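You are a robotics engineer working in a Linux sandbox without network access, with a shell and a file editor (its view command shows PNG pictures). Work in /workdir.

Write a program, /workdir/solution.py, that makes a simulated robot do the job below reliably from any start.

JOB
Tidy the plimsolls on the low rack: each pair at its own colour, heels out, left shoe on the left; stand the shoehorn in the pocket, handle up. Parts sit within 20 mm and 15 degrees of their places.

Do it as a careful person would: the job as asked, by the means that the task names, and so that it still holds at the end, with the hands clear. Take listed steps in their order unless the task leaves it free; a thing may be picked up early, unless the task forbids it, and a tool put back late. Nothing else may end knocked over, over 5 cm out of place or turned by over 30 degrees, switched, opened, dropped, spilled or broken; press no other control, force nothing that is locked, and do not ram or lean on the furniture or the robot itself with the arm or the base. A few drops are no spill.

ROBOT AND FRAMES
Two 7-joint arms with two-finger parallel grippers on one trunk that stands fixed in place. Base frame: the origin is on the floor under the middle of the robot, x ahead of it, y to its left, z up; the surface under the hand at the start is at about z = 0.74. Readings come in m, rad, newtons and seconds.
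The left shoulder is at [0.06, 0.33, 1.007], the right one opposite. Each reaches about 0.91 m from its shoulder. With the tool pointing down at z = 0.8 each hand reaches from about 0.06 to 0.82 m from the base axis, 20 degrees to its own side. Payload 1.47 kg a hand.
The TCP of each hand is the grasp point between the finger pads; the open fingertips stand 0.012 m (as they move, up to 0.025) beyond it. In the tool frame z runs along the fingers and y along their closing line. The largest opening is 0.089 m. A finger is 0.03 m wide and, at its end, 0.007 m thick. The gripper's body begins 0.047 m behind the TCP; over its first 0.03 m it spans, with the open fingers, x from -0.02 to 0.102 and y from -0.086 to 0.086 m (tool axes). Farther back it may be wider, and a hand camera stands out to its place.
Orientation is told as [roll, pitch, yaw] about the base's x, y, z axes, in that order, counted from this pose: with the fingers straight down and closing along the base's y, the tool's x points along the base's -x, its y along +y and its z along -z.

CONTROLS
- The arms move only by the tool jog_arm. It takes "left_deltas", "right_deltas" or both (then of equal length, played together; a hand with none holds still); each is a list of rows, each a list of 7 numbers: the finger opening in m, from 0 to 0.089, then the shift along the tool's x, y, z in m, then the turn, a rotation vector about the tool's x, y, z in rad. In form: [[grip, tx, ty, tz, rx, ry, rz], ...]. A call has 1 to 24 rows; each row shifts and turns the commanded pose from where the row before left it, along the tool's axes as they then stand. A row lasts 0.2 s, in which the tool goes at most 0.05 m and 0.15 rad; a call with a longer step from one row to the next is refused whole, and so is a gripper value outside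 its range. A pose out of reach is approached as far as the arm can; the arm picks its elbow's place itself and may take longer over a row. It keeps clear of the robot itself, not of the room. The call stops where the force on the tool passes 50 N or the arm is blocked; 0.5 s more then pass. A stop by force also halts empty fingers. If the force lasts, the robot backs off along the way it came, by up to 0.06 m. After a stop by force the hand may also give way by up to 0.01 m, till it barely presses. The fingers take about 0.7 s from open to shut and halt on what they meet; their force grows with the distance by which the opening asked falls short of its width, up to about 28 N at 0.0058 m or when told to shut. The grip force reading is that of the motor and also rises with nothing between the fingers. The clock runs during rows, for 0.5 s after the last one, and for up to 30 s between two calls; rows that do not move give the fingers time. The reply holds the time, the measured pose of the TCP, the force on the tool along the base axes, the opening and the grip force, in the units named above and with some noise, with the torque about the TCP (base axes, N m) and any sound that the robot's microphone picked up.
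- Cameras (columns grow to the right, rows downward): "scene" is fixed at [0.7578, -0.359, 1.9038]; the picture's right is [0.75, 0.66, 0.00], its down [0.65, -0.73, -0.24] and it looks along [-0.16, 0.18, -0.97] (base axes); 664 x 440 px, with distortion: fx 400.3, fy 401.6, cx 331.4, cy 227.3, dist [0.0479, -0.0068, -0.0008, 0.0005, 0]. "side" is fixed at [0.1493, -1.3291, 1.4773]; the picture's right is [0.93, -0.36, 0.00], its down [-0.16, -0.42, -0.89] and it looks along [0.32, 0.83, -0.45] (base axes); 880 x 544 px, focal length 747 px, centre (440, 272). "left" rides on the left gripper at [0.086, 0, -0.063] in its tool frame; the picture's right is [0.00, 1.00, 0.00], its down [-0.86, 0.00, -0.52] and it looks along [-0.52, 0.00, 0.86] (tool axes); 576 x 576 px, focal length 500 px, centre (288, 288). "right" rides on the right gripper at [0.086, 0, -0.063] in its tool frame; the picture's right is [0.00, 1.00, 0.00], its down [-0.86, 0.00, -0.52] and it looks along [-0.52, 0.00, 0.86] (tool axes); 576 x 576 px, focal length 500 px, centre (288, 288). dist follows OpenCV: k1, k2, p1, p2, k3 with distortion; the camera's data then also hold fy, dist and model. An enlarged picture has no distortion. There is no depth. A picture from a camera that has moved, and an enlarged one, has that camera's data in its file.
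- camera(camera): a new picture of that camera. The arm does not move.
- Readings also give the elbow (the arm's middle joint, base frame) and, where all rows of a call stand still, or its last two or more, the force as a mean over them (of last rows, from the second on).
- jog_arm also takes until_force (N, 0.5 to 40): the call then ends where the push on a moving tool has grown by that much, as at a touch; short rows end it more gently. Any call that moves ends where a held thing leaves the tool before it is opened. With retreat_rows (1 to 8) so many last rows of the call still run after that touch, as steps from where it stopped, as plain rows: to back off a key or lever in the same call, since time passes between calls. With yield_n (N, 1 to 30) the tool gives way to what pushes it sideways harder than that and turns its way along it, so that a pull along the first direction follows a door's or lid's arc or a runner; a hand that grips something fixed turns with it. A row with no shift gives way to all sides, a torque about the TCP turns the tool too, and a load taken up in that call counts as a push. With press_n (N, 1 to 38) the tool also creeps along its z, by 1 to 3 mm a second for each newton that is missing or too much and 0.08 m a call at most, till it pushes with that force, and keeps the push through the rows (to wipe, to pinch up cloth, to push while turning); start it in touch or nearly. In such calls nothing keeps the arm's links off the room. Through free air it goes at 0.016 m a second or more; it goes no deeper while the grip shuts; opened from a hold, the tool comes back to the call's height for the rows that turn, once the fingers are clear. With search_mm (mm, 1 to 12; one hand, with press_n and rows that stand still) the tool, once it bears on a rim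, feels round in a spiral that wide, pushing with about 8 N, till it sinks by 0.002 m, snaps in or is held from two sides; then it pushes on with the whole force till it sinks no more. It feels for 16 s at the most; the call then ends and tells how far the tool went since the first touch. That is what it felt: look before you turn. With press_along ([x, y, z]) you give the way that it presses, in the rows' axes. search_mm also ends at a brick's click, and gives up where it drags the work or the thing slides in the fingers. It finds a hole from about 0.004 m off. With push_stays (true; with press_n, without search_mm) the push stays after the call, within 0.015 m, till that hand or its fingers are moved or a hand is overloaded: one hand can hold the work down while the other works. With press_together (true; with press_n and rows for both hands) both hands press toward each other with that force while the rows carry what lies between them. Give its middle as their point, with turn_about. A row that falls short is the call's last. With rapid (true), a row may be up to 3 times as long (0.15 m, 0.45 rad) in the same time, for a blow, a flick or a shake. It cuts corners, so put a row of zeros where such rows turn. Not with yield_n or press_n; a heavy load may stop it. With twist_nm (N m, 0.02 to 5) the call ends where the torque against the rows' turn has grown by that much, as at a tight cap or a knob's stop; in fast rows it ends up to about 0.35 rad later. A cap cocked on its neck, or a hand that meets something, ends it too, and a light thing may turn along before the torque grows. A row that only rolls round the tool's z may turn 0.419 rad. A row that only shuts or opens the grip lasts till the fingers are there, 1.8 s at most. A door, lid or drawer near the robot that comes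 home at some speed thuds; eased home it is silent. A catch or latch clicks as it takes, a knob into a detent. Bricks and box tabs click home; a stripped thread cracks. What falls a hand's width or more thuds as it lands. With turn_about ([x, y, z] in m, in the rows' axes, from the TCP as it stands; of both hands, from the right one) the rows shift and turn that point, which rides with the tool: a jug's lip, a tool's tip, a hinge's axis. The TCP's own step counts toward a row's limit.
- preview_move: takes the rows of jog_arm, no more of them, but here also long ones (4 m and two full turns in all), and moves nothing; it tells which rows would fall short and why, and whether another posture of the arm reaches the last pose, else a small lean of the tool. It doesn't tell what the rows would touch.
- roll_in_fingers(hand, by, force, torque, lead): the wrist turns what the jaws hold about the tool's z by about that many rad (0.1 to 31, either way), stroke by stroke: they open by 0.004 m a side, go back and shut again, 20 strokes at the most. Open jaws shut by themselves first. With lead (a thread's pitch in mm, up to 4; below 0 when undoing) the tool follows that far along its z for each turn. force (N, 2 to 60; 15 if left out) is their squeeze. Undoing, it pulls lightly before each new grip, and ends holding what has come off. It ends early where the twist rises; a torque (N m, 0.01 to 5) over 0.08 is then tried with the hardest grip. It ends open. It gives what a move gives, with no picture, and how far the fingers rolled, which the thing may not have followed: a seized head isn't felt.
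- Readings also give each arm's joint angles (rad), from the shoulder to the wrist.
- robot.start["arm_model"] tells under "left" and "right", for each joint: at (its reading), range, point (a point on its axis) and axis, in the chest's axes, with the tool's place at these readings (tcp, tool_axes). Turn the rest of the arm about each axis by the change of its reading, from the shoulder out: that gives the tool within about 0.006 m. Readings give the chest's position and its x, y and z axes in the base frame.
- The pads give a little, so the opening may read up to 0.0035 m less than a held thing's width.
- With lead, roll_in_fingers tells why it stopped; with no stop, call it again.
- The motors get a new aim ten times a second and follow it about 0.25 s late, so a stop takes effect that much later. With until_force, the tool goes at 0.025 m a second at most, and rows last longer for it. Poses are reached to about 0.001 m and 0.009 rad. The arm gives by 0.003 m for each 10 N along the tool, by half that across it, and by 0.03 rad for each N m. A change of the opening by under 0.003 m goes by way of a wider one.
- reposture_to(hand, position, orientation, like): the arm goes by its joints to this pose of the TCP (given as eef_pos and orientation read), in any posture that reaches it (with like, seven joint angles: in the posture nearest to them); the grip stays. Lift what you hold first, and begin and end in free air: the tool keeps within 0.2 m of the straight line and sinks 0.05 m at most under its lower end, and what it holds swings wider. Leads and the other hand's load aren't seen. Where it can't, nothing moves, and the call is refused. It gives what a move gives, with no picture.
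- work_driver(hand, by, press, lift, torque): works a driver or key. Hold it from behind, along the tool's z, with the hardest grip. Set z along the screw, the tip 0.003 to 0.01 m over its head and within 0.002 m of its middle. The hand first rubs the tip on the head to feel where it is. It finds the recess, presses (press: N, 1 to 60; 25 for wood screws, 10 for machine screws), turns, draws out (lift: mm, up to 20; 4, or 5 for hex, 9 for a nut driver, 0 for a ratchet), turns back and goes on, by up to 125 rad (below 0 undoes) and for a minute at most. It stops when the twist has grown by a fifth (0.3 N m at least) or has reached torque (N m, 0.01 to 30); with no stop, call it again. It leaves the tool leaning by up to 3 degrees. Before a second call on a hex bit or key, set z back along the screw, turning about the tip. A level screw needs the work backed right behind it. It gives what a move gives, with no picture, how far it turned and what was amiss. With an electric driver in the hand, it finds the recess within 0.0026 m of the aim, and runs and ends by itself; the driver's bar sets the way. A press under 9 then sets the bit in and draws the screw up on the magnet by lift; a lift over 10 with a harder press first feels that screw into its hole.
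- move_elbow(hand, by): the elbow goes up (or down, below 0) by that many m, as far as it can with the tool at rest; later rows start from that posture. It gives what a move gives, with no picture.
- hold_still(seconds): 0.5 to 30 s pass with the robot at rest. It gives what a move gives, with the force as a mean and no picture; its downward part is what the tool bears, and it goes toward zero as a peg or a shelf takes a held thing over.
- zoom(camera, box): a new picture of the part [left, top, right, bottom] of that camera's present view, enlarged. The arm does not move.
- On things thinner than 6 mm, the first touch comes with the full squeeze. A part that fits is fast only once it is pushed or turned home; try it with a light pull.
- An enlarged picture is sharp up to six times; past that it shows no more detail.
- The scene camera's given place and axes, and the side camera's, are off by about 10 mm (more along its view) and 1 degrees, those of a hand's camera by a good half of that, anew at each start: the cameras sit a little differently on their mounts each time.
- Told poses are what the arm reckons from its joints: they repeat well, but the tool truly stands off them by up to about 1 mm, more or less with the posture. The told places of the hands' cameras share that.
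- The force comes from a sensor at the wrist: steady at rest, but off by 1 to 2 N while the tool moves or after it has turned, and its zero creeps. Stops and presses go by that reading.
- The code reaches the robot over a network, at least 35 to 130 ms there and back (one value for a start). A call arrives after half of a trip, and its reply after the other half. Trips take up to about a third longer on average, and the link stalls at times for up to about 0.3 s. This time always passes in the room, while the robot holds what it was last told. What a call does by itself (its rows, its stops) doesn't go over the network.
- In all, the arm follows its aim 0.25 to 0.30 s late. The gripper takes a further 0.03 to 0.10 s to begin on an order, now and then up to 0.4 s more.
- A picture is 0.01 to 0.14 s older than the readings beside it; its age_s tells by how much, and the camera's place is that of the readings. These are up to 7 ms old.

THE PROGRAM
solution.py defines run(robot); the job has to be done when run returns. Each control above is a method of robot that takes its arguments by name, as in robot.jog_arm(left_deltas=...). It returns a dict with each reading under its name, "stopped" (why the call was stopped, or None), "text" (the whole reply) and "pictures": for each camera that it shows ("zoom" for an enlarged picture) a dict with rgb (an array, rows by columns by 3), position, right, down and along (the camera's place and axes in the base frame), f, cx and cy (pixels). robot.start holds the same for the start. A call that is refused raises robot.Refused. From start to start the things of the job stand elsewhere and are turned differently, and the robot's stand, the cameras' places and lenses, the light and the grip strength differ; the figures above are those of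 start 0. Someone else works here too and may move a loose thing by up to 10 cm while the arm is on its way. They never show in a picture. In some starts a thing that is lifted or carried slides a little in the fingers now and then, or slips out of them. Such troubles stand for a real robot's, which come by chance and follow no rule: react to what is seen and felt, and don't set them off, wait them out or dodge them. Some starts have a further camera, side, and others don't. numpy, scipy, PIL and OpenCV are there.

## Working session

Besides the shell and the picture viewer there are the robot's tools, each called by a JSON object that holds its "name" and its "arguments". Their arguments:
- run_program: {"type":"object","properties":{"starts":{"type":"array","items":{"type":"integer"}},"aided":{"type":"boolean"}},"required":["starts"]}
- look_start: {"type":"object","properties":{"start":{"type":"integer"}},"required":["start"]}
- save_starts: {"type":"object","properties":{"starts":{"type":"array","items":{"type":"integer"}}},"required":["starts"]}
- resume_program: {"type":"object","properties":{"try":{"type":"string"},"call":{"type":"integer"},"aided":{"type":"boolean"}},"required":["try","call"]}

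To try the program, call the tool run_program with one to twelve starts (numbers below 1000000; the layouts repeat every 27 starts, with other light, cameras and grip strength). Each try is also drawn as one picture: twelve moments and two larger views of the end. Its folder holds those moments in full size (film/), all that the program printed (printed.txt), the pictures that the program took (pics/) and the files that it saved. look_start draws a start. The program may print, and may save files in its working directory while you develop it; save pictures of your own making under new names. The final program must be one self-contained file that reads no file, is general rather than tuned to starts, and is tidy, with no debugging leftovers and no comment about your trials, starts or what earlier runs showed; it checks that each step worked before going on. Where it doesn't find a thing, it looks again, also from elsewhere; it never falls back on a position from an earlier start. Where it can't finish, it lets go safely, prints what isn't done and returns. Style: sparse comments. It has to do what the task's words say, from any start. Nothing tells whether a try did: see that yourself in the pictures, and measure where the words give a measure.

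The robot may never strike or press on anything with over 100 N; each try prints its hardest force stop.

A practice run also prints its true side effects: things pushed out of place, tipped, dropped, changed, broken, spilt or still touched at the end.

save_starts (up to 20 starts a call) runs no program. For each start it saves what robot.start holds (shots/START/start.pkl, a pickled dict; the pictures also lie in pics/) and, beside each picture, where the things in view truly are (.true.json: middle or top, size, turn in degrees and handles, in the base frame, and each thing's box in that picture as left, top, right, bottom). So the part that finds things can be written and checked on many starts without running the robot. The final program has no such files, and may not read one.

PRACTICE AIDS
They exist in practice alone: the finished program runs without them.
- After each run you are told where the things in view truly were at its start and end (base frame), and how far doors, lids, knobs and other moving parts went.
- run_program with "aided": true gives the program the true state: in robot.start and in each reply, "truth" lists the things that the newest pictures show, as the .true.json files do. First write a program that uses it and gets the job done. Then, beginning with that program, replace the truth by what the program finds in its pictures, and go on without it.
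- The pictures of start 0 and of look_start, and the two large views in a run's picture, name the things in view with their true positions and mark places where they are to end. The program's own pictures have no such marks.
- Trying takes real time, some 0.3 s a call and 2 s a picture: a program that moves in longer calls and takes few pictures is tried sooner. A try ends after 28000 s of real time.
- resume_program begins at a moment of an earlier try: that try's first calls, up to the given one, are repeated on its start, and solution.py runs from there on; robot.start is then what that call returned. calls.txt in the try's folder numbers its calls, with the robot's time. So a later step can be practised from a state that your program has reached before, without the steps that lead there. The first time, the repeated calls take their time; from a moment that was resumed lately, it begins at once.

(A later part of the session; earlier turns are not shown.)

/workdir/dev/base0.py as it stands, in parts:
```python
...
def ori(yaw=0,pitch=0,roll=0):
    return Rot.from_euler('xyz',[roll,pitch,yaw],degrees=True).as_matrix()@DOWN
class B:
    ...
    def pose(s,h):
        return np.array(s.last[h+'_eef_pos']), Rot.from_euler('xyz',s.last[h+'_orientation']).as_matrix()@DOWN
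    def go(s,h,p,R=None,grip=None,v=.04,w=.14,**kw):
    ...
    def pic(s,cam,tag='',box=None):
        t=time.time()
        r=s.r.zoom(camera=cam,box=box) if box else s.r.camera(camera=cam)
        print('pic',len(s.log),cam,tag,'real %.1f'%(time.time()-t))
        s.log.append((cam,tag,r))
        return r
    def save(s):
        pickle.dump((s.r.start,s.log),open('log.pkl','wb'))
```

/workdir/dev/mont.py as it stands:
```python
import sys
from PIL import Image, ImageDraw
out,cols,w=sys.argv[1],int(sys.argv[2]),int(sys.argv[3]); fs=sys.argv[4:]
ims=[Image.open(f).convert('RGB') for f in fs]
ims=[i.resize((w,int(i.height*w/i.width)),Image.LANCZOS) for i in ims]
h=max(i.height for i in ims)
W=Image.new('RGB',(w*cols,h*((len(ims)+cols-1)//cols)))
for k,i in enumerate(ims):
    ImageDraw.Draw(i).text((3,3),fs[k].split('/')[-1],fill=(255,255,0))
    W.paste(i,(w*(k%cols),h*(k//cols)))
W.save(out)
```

View /workdir/pics/a.png

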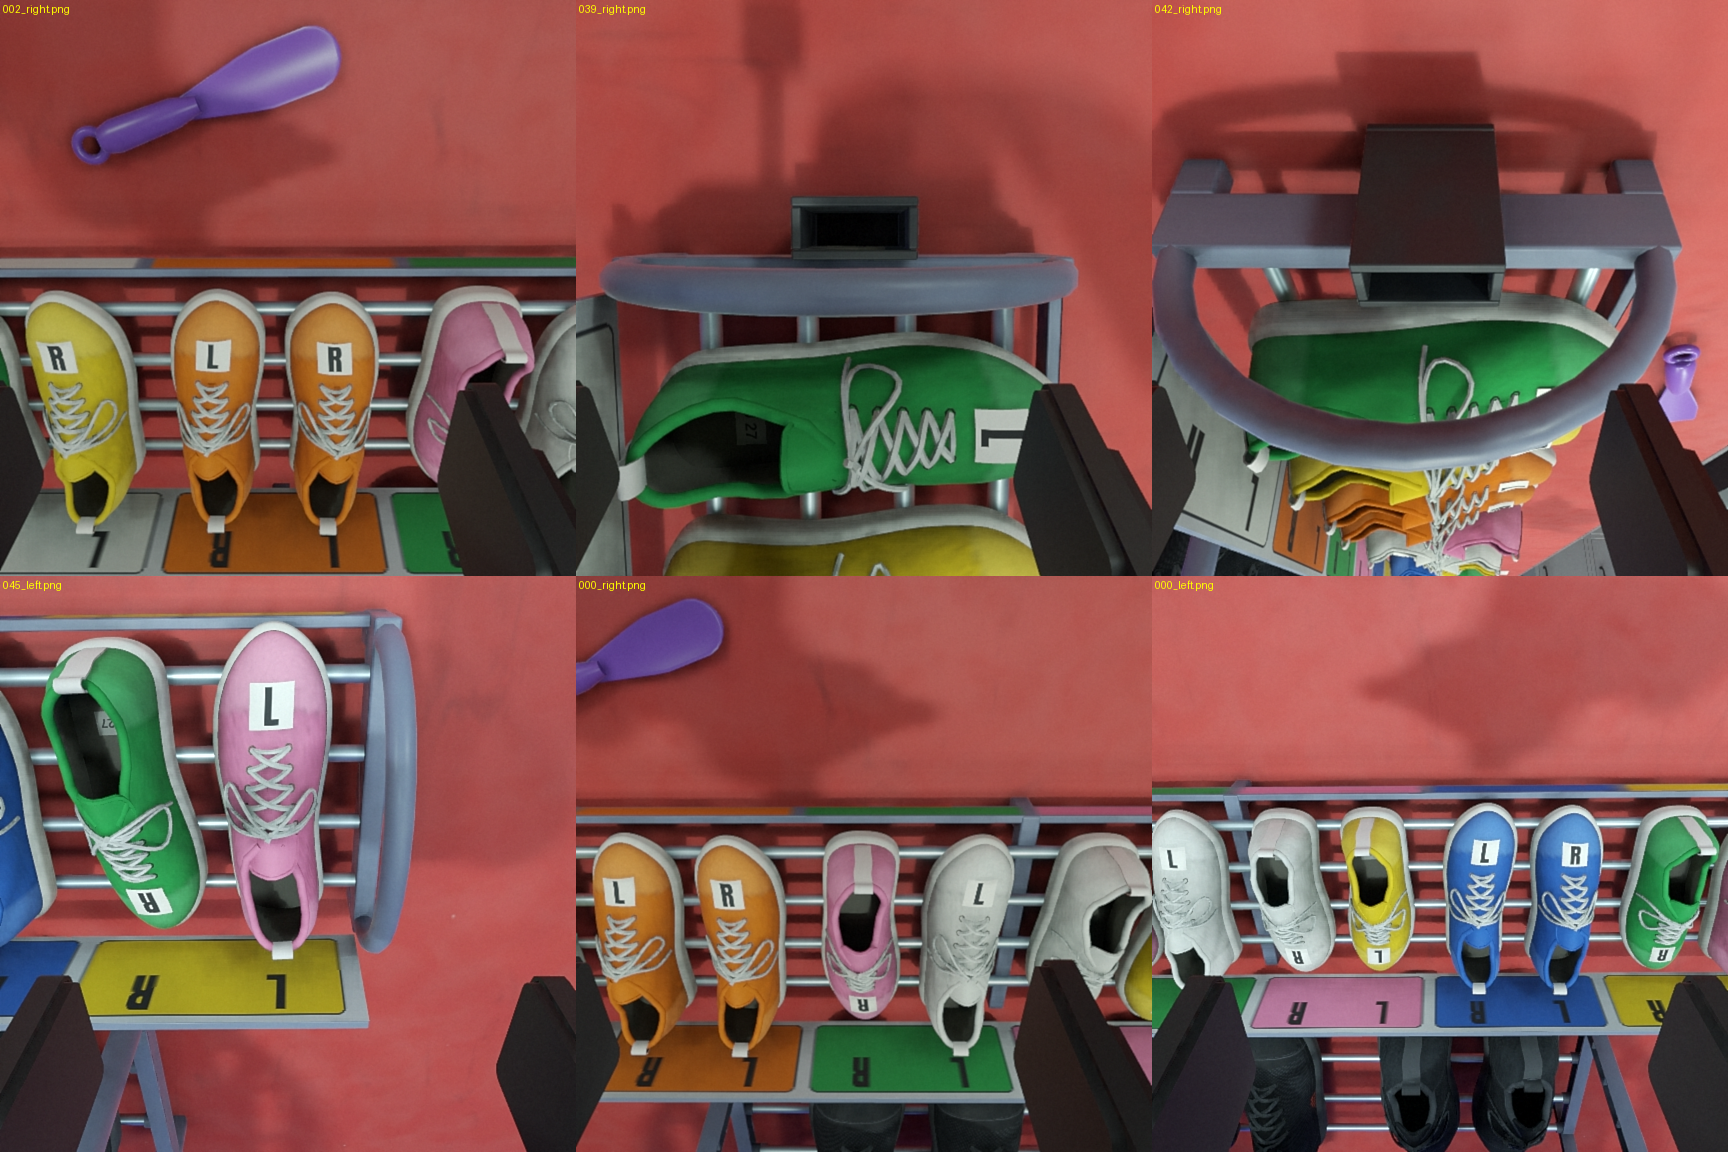

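```bash
cd /workdir; cat dev/base0.py > solution.py; cat >> solution.py <<'E'
def box(robot,cam,P,r):
    p=robot.start['pictures'][cam]; d=np.array(P)-p['position']; z=d@p['along']
    u,v=p['cx']+p['f']*(d@p['right'])/z,p['cy']+p['f']*(d@p['down'])/z; k=p['f']*r/z
    return [int(max(0,u-k)),int(max(0,v-k)),int(min(u+k,p['rgb'].shape[1])),int(min(v+k,p['rgb'].shape[0]))]
def run(robot):
    b=B(robot); h='right'
    def grip(w):
        b.grip[h]=w; b.last=robot.jog_arm(right_deltas=[[w,0,0,0,0,0,0]]); L=b.last
        print('grip',w,L['right_width'],L['right_grasp_force'],L['right_force'],L['right_wrist_torque'],L['time'],L['stopped'])
    def still():
        L=robot.hold_still(seconds=.5); print('still',L['right_force'],L['right_wrist_torque'])
    # left camera looks level at the right gripper
    b.go('left',[.40,-.05,1.0],ori(90,59))
    b.go(h,[.40,-.28,.93],ori(-90,0))
    for w in (.089,.07,.052,.017):
        grip(w); b.pic('left','grip%g'%w); b.pic('right','grip%g'%w); b.log.append(('read','',b.last))
    grip(.072)
    b.go('left',[.30,.3,1.1],ori(90,0))
    S=np.array([.570,-.321,.785]); R=ori(-1.7)
    b.go(h,S+[.02,0,.12],R)
    for dx in (.0,.015,.03,.045):
        for z in (.05,.04,.03):
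            b.go(h,S+[dx,0,z],R,v=.02); grip(0); grip(.072)
    b.go(h,S+[.02,0,.033],R,v=.02); still(); grip(0); b.pic(h,'held')
    b.go(h,S+[.02,0,.14],R,v=.02); still(); b.pic(h,'held')
    b.go(h,[.39,-.17,.925],ori(-90)); b.pic(h,'held')
    b.go(h,[.39,-.17,.785],ori(-90),v=.02); b.go(h,[.39,-.17,.768],ori(-90),v=.004,until_force=3); print(b.last['text'])
    grip(.089); b.pic('side','',box(robot,'side',[.39,-.17,.8],.15))
    b.go(h,[.39,-.17,.88],ori(-90))
    C=np.array([.39,-.15,.77])
    def view(yaw,pitch,d,C):
        R=ori(yaw,pitch); along=R@np.array([-.517,0,.856]); p=C-d*along-R@np.array([.086,0,-.063]); b.go(h,p,R); b.pic(h,'round')
    view(-90,31,.24,C); view(-90,0,.24,C);view(-90,-25,.26,C); view(-45,0,.24,C); view(0,0,.24,C); view(0,-30,.24,C); view(0,31,.24,C)
    view(-90,0,.24,C);view(-135,0,.24,C);view(-180,0,.26,C);view(-180,31,.24,C);view(-225,0,.24,C);view(-270,0,.24,C);view(-270,-25,.24,C)
    b.go(h,[.39,-.3,.95],ori(-135))
    C=np.array([.378,-.403,.747])
    view(-70,31,.2,C); view(10,31,.2,C); view(10,-20,.2,C); view(10,-35,.16,C)
    b.go(h,[.39,-.4,.95],ori(-70,0))
    a=np.radians(-70); u=np.array([np.cos(a),np.sin(a),0]); G=C+.045*u; G[2]=.762; R=ori(-70,40)
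    grip(.04)
    b.go(h,G-.06*R[:,2],R); b.pic(h,'horn')
    b.go(h,G+[0,0,.01],R); b.go(h,G-[0,0,.01],R,v=.004,until_force=3); b.go(h,b.pose(h)[0]+[0,0,.004],R)
    grip(0); b.pic(h,'horn'); b.log.append(('read','',b.last)); b.pic('side','',box(robot,'side',G,.12))
    b.go(h,G+[0,0,.25],R); b.pic(h,'horn'); b.log.append(('read','',b.last))
    P=np.array([.575,-.113,0])+Rot.from_euler('z',.6,degrees=True).apply([-.007,-.5368,0])
    b.go(h,P+[0,0,1.0],ori(-89.4,-50)); b.pic(h,'horn'); b.pic('side','',box(robot,'side',P+[0,0,.9],.17))
    b.go(h,P+[0,0,.97]); r=b.pic(h,'horn'); print(r['truth'][-2:]); b.log.append(('read','',b.last))
    b.save()
E
```

```text
(no output)
```

{"name": "run_program", "arguments": {"starts": [0], "aided": true}}

```text
start 0: the program ran to its end; ended at 143 s after 121 calls; force stops 0; side effects: shoehorn is still touched; picture: runs/006_start0/film.png
truly, at the start (base frame, m): low plimsoll rack middle [0.575, -0.113, 0.806], turned -89.0 degrees; yellow plimsoll middle [0.568, 0.023, 0.819], turned 2.0 degrees; yellow plimsoll middle [0.57, -0.493, 0.819], turned 179.0 degrees; blue plimsoll middle [0.561, 0.118, 0.819], turned 180.0 degrees; blue plimsoll middle [0.563, 0.195, 0.819], turned 178.0 degrees; pink plimsoll middle [0.558, 0.369, 0.819], turned -177.0 degrees; pink plimsoll middle [0.569, -0.226, 0.819], turned -1.0 degrees; green plimsoll middle [0.57, -0.57, 0.819], turned -177.0 degrees; green plimsoll middle [0.566, 0.29, 0.819], turned 2.0 degrees; orange plimsoll middle [0.568, -0.398, 0.819], turned -179.0 degrees; orange plimsoll middle [0.57, -0.321, 0.819], turned 178.0 degrees; white plimsoll middle [0.567, -0.146, 0.818], turned 179.0 degrees; white plimsoll middle [0.569, -0.054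, 0.819], turned -2.0 degrees; shoehorn middle [0.378, -0.403, 0.747], turned -70.0 degrees
truly, at the end (base frame, m): low plimsoll rack middle [0.575, -0.113, 0.806], turned -89.0 degrees; yellow plimsoll middle [0.568, 0.023, 0.819], turned 2.0 degrees; yellow plimsoll middle [0.57, -0.493, 0.819], turned 179.0 degrees; blue plimsoll middle [0.561, 0.118, 0.819], turned 180.0 degrees; blue plimsoll middle [0.563, 0.195, 0.819], turned 178.0 degrees; pink plimsoll middle [0.558, 0.369, 0.819], turned -177.0 degrees; pink plimsoll middle [0.569, -0.226, 0.819], turned -1.0 degrees; green plimsoll middle [0.57, -0.57, 0.819], turned -177.0 degrees; green plimsoll middle [0.566, 0.29, 0.819], turned 2.0 degrees; orange plimsoll middle [0.568, -0.398, 0.819], turned -179.0 degrees; orange plimsoll middle [0.394, -0.154, 0.774], turned 90.0 degrees; white plimsoll middle [0.567, -0.146, 0.818], turned 179.0 degrees; white plimsoll middle [0.569, -0.054, 0.819], turned -2.0 degrees; shoehorn middle [0.574, -0.675, 0.926], turned -92.0 degrees; scrubbing brush middle [0.386, -0.979, 0.782], turned -10.0 degrees
2, -0.002, -1.225] q [1.117, -1.037, -1.025, 2.442, -0.834, 1.468, -1.384] F [0.7, 0.1, -0.2] T [0.0, 0.12, -0.01] w 0.0888 0.2 t 128.4 real 2.8 None []
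grip 0.04 0.0396 0.0 [0.3, -0.3, -0.2] [0.04, 0.05, -0.02] 129.6 None
go right [ 0.4066 -0.4815  0.808 ] -> [0.407, -0.4817, 0.8068] [-0.007, 0.698, -1.226] q [1.333, -1.33, -1.7, 2.007, -0.719, 1.527, -1.847] F [0.0, 0.5, -1.0] T [0.03, 0.03, 0.01] w 0.0396 0.1 t 131.4 real 2.1 None []
pic 34 right horn real 0.7
go right [ 0.3934 -0.4453  0.772 ] -> [0.3928, -0.4455, 0.7726] [0.002, 0.698, -1.22] q [1.299, -1.374, -1.754, 2.142, -0.794, 1.422, -1.799] F [-0.3, 0.8, -0.9] T [-0.03, 0.0, -0.01] w 0.0396 0.0 t 132.5 real 1.0 None []
go right [ 0.3934 -0.4453  0.752 ] -> [0.3934, -0.4456, 0.7684] [0.002, 0.698, -1.22] q [1.302, -1.377, -1.765, 2.14, -0.801, 1.415, -1.801] F [0.0, 0.2, 0.1] T [0.0, 0.01, 0.01] w 0.0396 0.1 t 133.7 real 1.4 stopped in row 3 (right hand): the force on the tool changed by as much as was asked; the commanded pose now lies on the row's line, as far along as the tool got []
go right [ 0.3934 -0.4456  0.7724] -> [0.393, -0.4453, 0.7725] [0.002, 0.698, -1.22] q [1.299, -1.374, -1.754, 2.143, -0.794, 1.421, -1.799] F [0.2, 0.2, 0.1] T [-0.03, 0.03, 0.03] w 0.0396 0.1 t 134.6 real 0.8 None []
grip 0 0.0196 28.2 [0.1, 0.2, 0.1] [-0.03, 0.02, 0.02] 135.6 None
pic 35 right horn real 1.1
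pic 37 side  real 1.0
go right [ 0.3934 -0.4453  1.012 ] -> [0.393, -0.4451, 1.0124] [0.002, 0.698, -1.22] q [1.272, -1.164, -1.288, 1.934, -0.391, 1.777, -1.663] F [-0.2, 0.0, -0.4] T [-0.01, -0.02, -0.03] w 0.0196 28.3 t 137.5 real 2.7 None []
pic 38 right horn real 0.9
go right [ 0.5736 -0.6498  1.    ] -> [0.5741, -0.6501, 0.9993] [-0.002, -0.873, -1.555] q [1.824, -0.627, -1.834, 1.805, -1.508, 1.473, -1.204] F [1.7, -2.1, 1.6] T [0.42, 0.18, -0.19] w 0.0196 27.7 t 141.4 real 5.5 None []
pic 40 right horn real 2.0
pic 41 side  real 0.9
go right [ 0.5736 -0.6498  0.97  ] -> [0.5739, -0.6495, 0.9708] [-0.002, -0.873, -1.555] q [1.843, -0.66, -1.871, 1.836, -1.545, 1.457, -1.152] F [1.7, -2.0, 1.3] T [0.4, 0.17, -0.2] w 0.0196 28.2 t 143.2 real 2.1 None []
pic 42 right horn real 1.1
[{'name': 'shoehorn', 'centre': [0.574, -0.675, 0.926], 'size': [0.018, 0.036, 0.175], 'yaw': -92.0, 'tilt': 2, 'foot_top_z': [0.838, 1.014]}, {'name': 'scrubbing brush', 'centre': [0.386, -0.979, 0.782], 'size': [0.163, 0.063, 0.084], 'yaw': -10.0, 'tilt': 0, 'foot_top_z': [0.74, 0.824], 'handles': [[0.377, -0.978, 0.815]]}]
```

```bash
cd /workdir; sed -e 's/ q \[[^]]*\]//' runs/006_start0/printed.txt | cut -c1-230 | head -90; ls runs/006_start0/pics/*.png | xargs -n1 basename | tr '\n' ' '
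```

```text
go left [ 0.4  -0.05  1.  ] -> [0.4001, -0.0494, 1.0] [0.003, 1.03, 1.572] F [0.1, -0.6, -0.4] T [-0.01, 0.01, -0.01] w 0.0888 0.1 t 3.3 real 2.7 None []
go right [ 0.4  -0.28  0.93] -> [0.4003, -0.2798, 0.9286] [-0.004, -0.002, -1.574] F [-1.4, -1.3, 0.7] T [0.2, -0.2, 0.02] w 0.0888 0.1 t 6.3 real 2.5 None []
grip 0.089 0.0888 0.0 [-1.4, -1.8, 0.7] [0.27, -0.21, 0.02] 7.1 None
pic 0 left grip0.089 real 1.1
pic 1 right grip0.089 real 0.9
grip 0.07 0.07 0.0 [-1.5, -1.9, 0.6] [0.27, -0.21, 0.01] 8.2 None
pic 3 left grip0.07 real 1.1
pic 4 right grip0.07 real 1.1
grip 0.052 0.052 0.2 [-1.5, -2.0, 0.7] [0.3, -0.23, 0.02] 9.3 None
pic 6 left grip0.052 real 1.0
pic 7 right grip0.052 real 1.0
grip 0.017 0.0168 0.1 [-1.4, -1.9, 0.5] [0.26, -0.21, 0.02] 10.7 None
pic 9 left grip0.017 real 1.1
pic 10 right grip0.017 real 0.9
grip 0.072 0.0724 0.0 [-1.5, -1.8, 0.6] [0.25, -0.22, 0.02] 12.4 None
go left [0.3 0.3 1.1] -> [0.2999, 0.3, 1.1] [-0.002, 0.009, 1.574] F [-0.6, -0.2, -0.7] T [0.03, -0.07, 0.01] w 0.0888 0.1 t 15.0 real 2.9 None []
go right [ 0.59  -0.321  0.905] -> [0.5903, -0.3202, 0.9053] [-0.002, -0.003, -0.029] F [0.0, 0.2, -0.1] T [0.0, -0.01, 0.01] w 0.0724 0.0 t 18.2 real 2.8 None []
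go right [ 0.57  -0.321  0.835] -> [0.5699, -0.3214, 0.8346] [0.0, -0.004, -0.033] F [-0.3, 0.2, -0.3] T [-0.02, -0.03, 0.0] w 0.0724 0.0 t 19.6 real 2.2 None []
grip 0 0.0296 24.6 [-2.8, 2.7, 5.6] [0.45, -0.04, 0.07] 21.4 None
grip 0.072 0.0716 0.3 [-0.3, -0.1, -0.1] [0.01, -0.03, 0.01] 23.0 None
go right [ 0.57  -0.321  0.825] -> [0.5694, -0.3221, 0.8228] [-0.011, -0.002, -0.033] F [-0.5, -0.2, -0.4] T [0.02, -0.08, 0.02] w 0.0716 0.0 t 23.8 real 1.5 None []
grip 0 0.0335 26.1 [-0.1, -0.8, 4.0] [0.0, -0.09, 0.0] 25.6 None
grip 0.072 0.0716 0.1 [-0.2, 0.1, -0.3] [-0.02, -0.01, 0.0] 27.2 None
go right [ 0.57  -0.321  0.815] -> [0.5693, -0.3209, 0.8131] [-0.002, -0.003, -0.03] F [-0.3, -0.2, -0.5] T [0.03, -0.04, 0.01] w 0.0716 0.1 t 28.0 real 1.1 None []
grip 0 0.0472 24.1 [-1.7, -1.5, 6.6] [-0.15, 0.08, 0.09] 29.6 None
grip 0.072 0.0721 0.1 [-0.2, -0.2, -0.1] [0.03, -0.01, 0.0] 31.6 None
go right [ 0.585 -0.321  0.835] -> [0.5844, -0.3208, 0.8304] [0.017, 0.002, -0.023] F [-0.2, -0.1, -0.3] T [0.01, -0.03, 0.0] w 0.0721 0.1 t 32.6 real 1.3 None []
grip 0 0.03 24.9 [-2.5, -0.6, 6.7] [0.12, 0.21, -0.05] 34.5 None
grip 0.072 0.0716 0.0 [-0.1, 0.0, -0.1] [-0.01, -0.02, -0.01] 36.1 None
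go right [ 0.585 -0.321  0.825] -> [0.585, -0.3209, 0.822] [-0.002, -0.002, -0.028] F [-0.3, -0.2, 0.0] T [0.03, -0.04, 0.0] w 0.0716 0.1 t 36.9 real 1.4 None []
grip 0 0.032 23.8 [-1.8, -0.1, 4.6] [0.16, 0.06, -0.02] 38.7 None
grip 0.072 0.0724 0.0 [-0.3, 0.0, 0.1] [0.0, -0.05, 0.01] 40.3 None
go right [ 0.585 -0.321  0.815] -> [0.5858, -0.3213, 0.8135] [0.002, 0.0, -0.03] F [0.0, 0.0, 0.1] T [0.0, 0.0, 0.0] w 0.0724 0.1 t 41.1 real 1.1 None []
grip 0 0.0413 25.1 [-0.7, -1.7, 4.9] [0.13, 0.23, 0.07] 42.7 None
grip 0.072 0.0721 0.1 [0.1, -0.1, -0.3] [0.03, 0.01, 0.0] 44.3 None
go right [ 0.6   -0.321  0.835] -> [0.5999, -0.3201, 0.8316] [-0.007, -0.004, -0.037] F [-0.1, -0.1, -0.2] T [0.01, -0.03, 0.0] w 0.0721 0.0 t 45.3 real 1.2 None []
grip 0 0.0288 26.5 [-0.8, 1.4, 5.8] [0.05, 0.26, -0.06] 46.9 None
grip 0.072 0.0721 0.0 [-0.4, -0.3, -0.2] [0.03, -0.06, -0.01] 48.5 None
go right [ 0.6   -0.321  0.825] -> [0.5991, -0.3213, 0.8215] [-0.005, 0.001, -0.026] F [-0.5, 0.0, 0.1] T [-0.01, -0.08, 0.01] w 0.0721 0.0 t 49.4 real 2.0 None []
grip 0 0.03 25.5 [-3.4, -0.7, 6.1] [0.05, -0.05, 0.02] 51.2 None
grip 0.072 0.0721 0.0 [0.0, -0.2, -0.5] [0.02, 0.01, 0.0] 52.4 None
go right [ 0.6   -0.321  0.815] -> [0.6003, -0.3205, 0.8152] [0.0, -0.004, -0.03] F [-0.3, -0.2, 0.0] T [0.05, -0.04, 0.0] w 0.0721 0.0 t 53.2 real 1.5 None []
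grip 0 0.032 23.3 [-4.5, -4.0, 11.2] [0.19, 0.21, 0.25] 55.1 None
grip 0.072 0.0721 0.0 [-0.2, 0.0, -0.2] [0.01, -0.02, 0.01] 57.2 None
go right [ 0.615 -0.321  0.835] -> [0.6137, -0.3173, 0.828] [0.004, 0.004, -0.025] F [0.0, -0.1, -0.4] T [0.0, 0.0, 0.0] w 0.0721 0.1 t 58.0 real 1.2 None []
grip 0 0.0296 23.7 [0.2, 0.1, 5.3] [-0.1, -0.02, -0.02] 59.8 None
grip 0.072 0.0721 0.0 [-0.5, 0.0, -0.5] [0.0, -0.06, 0.0] 61.4 None
go right [ 0.615 -0.321  0.825] -> [0.6142, -0.3216, 0.8221] [0.005, 0.004, -0.026] F [-0.2, -0.1, -0.2] T [0.01, -0.02, 0.01] w 0.0721 0.0 t 62.2 real 1.8 None []
grip 0 0.03 25.2 [-1.2, -0.5, 5.9] [0.07, 0.13, 0.04] 64.0 None
grip 0.072 0.0712 0.1 [-0.5, -0.1, -0.1] [0.0, -0.07, 0.01] 65.6 None
go right [ 0.615 -0.321  0.815] -> [0.6151, -0.3208, 0.812] [0.0, 0.006, -0.023] F [0.1, -0.3, -0.4] T [0.04, 0.02, -0.01] w 0.0712 0.1 t 66.4 real 1.2 None []
grip 0 0.0364 24.0 [-0.7, -0.6, 3.6] [0.04, -0.02, 0.0] 68.0 None
grip 0.072 0.0716 0.1 [-0.3, -0.3, 0.0] [0.05, -0.04, 0.0] 69.2 None
go right [ 0.59  -0.321  0.818] -> [0.5901, -0.3221, 0.8178] [0.004, -0.003, -0.033] F [-0.2, -0.3, -0.4] T [0.04, -0.02, 0.0] w 0.0716 0.0 t 70.2 real 1.5 None []
still [0.0, -0.3, -0.3] [0.03, -0.01, 0.0]
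grip 0 0.0324 25.5 [-1.3, -1.6, 5.6] [-0.02, 0.12, 0.08] 73.2 None
pic 12 right held real 1.2
go right [ 0.59  -0.321  0.925] -> [0.5888, -0.3212, 0.9217] [0.003, 0.0, -0.028] F [-0.1, -0.4, -1.5] T [0.04, -0.03, 0.0] w 0.032 22.7 t 75.1 real 2.4 None []
still [-0.4, -0.2, -1.6] [0.02, -0.06, 0.0]
pic 13 right held real 0.7
go right [ 0.39  -0.17   0.925] -> [0.3903, -0.1694, 0.9257] [0.0, 0.0, -1.566] F [-1.6, -1.9, -0.6] T [0.27, -0.25, -0.01] w 0.032 22.4 t 79.3 real 4.6 None []
pic 14 right held real 1.1
go right [ 0.39  -0.17   0.785] -> [0.3896, -0.1707, 0.7846] [0.002, 0.0, -1.574] F [-1.5, -1.3, -0.6] T [0.18, -0.23, 0.01] w 0.032 22.5 t 81.6 real 3.5 None []
go right [ 0.39  -0.17   0.768] -> [0.3907, -0.1696, 0.7773] [0.003, 0.0, -1.574] F [0.6, -0.2, 0.2] T [0.04, 0.0, -0.01] w 0.032 22.6 t 83.0 real 1.7 stopped in row 4 (right hand): the force on the tool changed by as much as was 
time: 83.0
left_eef_pos: [0.3002, 0.2998, 1.1001]
left_orientation: [0.002, 0.005, 1.574]
left_force: [-0.6, -0.1, -0.5]
left_wrist_torque: [0.02, -0.09, 0.0]
left_width: 0.0888
left_grasp_force: 0.1
left_joint angles: [0.264, -0.794, -0.084, 2.306, -0.054, 1.63, -1.367]
left_elbow: [-0.1048, 0.3792, 1.25]
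right_eef_pos: [0.3907, -0.1696, 0.7773]
right_orientation: [0.003, 0.0, -1.574]
right_force: [0.6, -0.2, 0.2]
right_wrist_torque: [0.04, 0.0, -0.01]
right_width: 0.032
right_grasp_force: 22.6
right_joint angles: [-0.033, 0.066, 0.475, 2.623, -0.07, 0.457, -1.065]
right_elbow: [0.1271, -0.3082, 1.2961]
right joints allow a turn about the tool's z of: [4.189, -1.92]
chest position: [0.0001, 0.0, 1.007]
chest axes: [[1.0, 0.0, 0.0], [0.0, 1.0, 0.0], [0.0, 0.0, 1.0]]
stopped in row 4 (right hand): the force on the tool changed by as much as was asked; the commanded pose now lies on the row's line, as far along as the tool got
grip 0.089 0.0888 0.1 [0.2, -0.6, -0.3] [0.08, 0.04, -0.01] 84.2 None
pic 15 side  real 1.2
go right [ 0.39 -0.17  0.88] -> [0.3904, -0.1707, 0.8801] [-0.003, 0.002, -1.573] F [0.1, -0.3, -0.5] T [0.05, 0.03, 0.0] w 0.0888 0.1 t 85.6 real 1.4 None []
go right [ 0.39   -0.1907  0.9117] -> [0.3904, -0.1907, 0.9118] [-0.002, 0.541, -1.568] F [-0.4, 0.3, -0.7] T [0.01, -0.05, -0.04] w 0.0888 0.1 t 87.0 real 1.4 None []
pic 16 right round real 0.7
000_left.png 000_right.png 000_scene.png 000_side.png 005_left.png 006_right.png 008_left.png 009_right.png 011_left.png 012_right.png 014_left.png 015_right.png 069_right.png 072_right.png 075_right.png 079_zoom.png 083_right.png 085_right.png 087_right.png 090_right.png 092_right.png 094_right.png 097_right.png 099_right.png 101_right.png 104_right.png 106_right.png 108_right.png 110_right.png 113_right.png 117_right.png 119_right.png 121_right.png 123_right.png 128_right.png 134_right.png 135_zoom.png 137_right.png 139_right.png 140_zoom.png 143_right.png 
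```

```bash
cd /workdir; P=runs/006_start0/pics; python3 dev/mont.py pics/a.png 3 576 $P/{005_left,008_left,011_left,069_right,072_right,079_zoom}.png; python3 dev/mont.py pics/b.png 4 432 $P/{083,085,087,090,092,094,097,101,104,106,108,113}_right.png;  python3 dev/mont.py pics/c.png 3 576 $P/{117_right,119_right,123_right,128_right,134_right,135_zoom,139_right,140_zoom,143_right}.png
```

```text
(no output)
```

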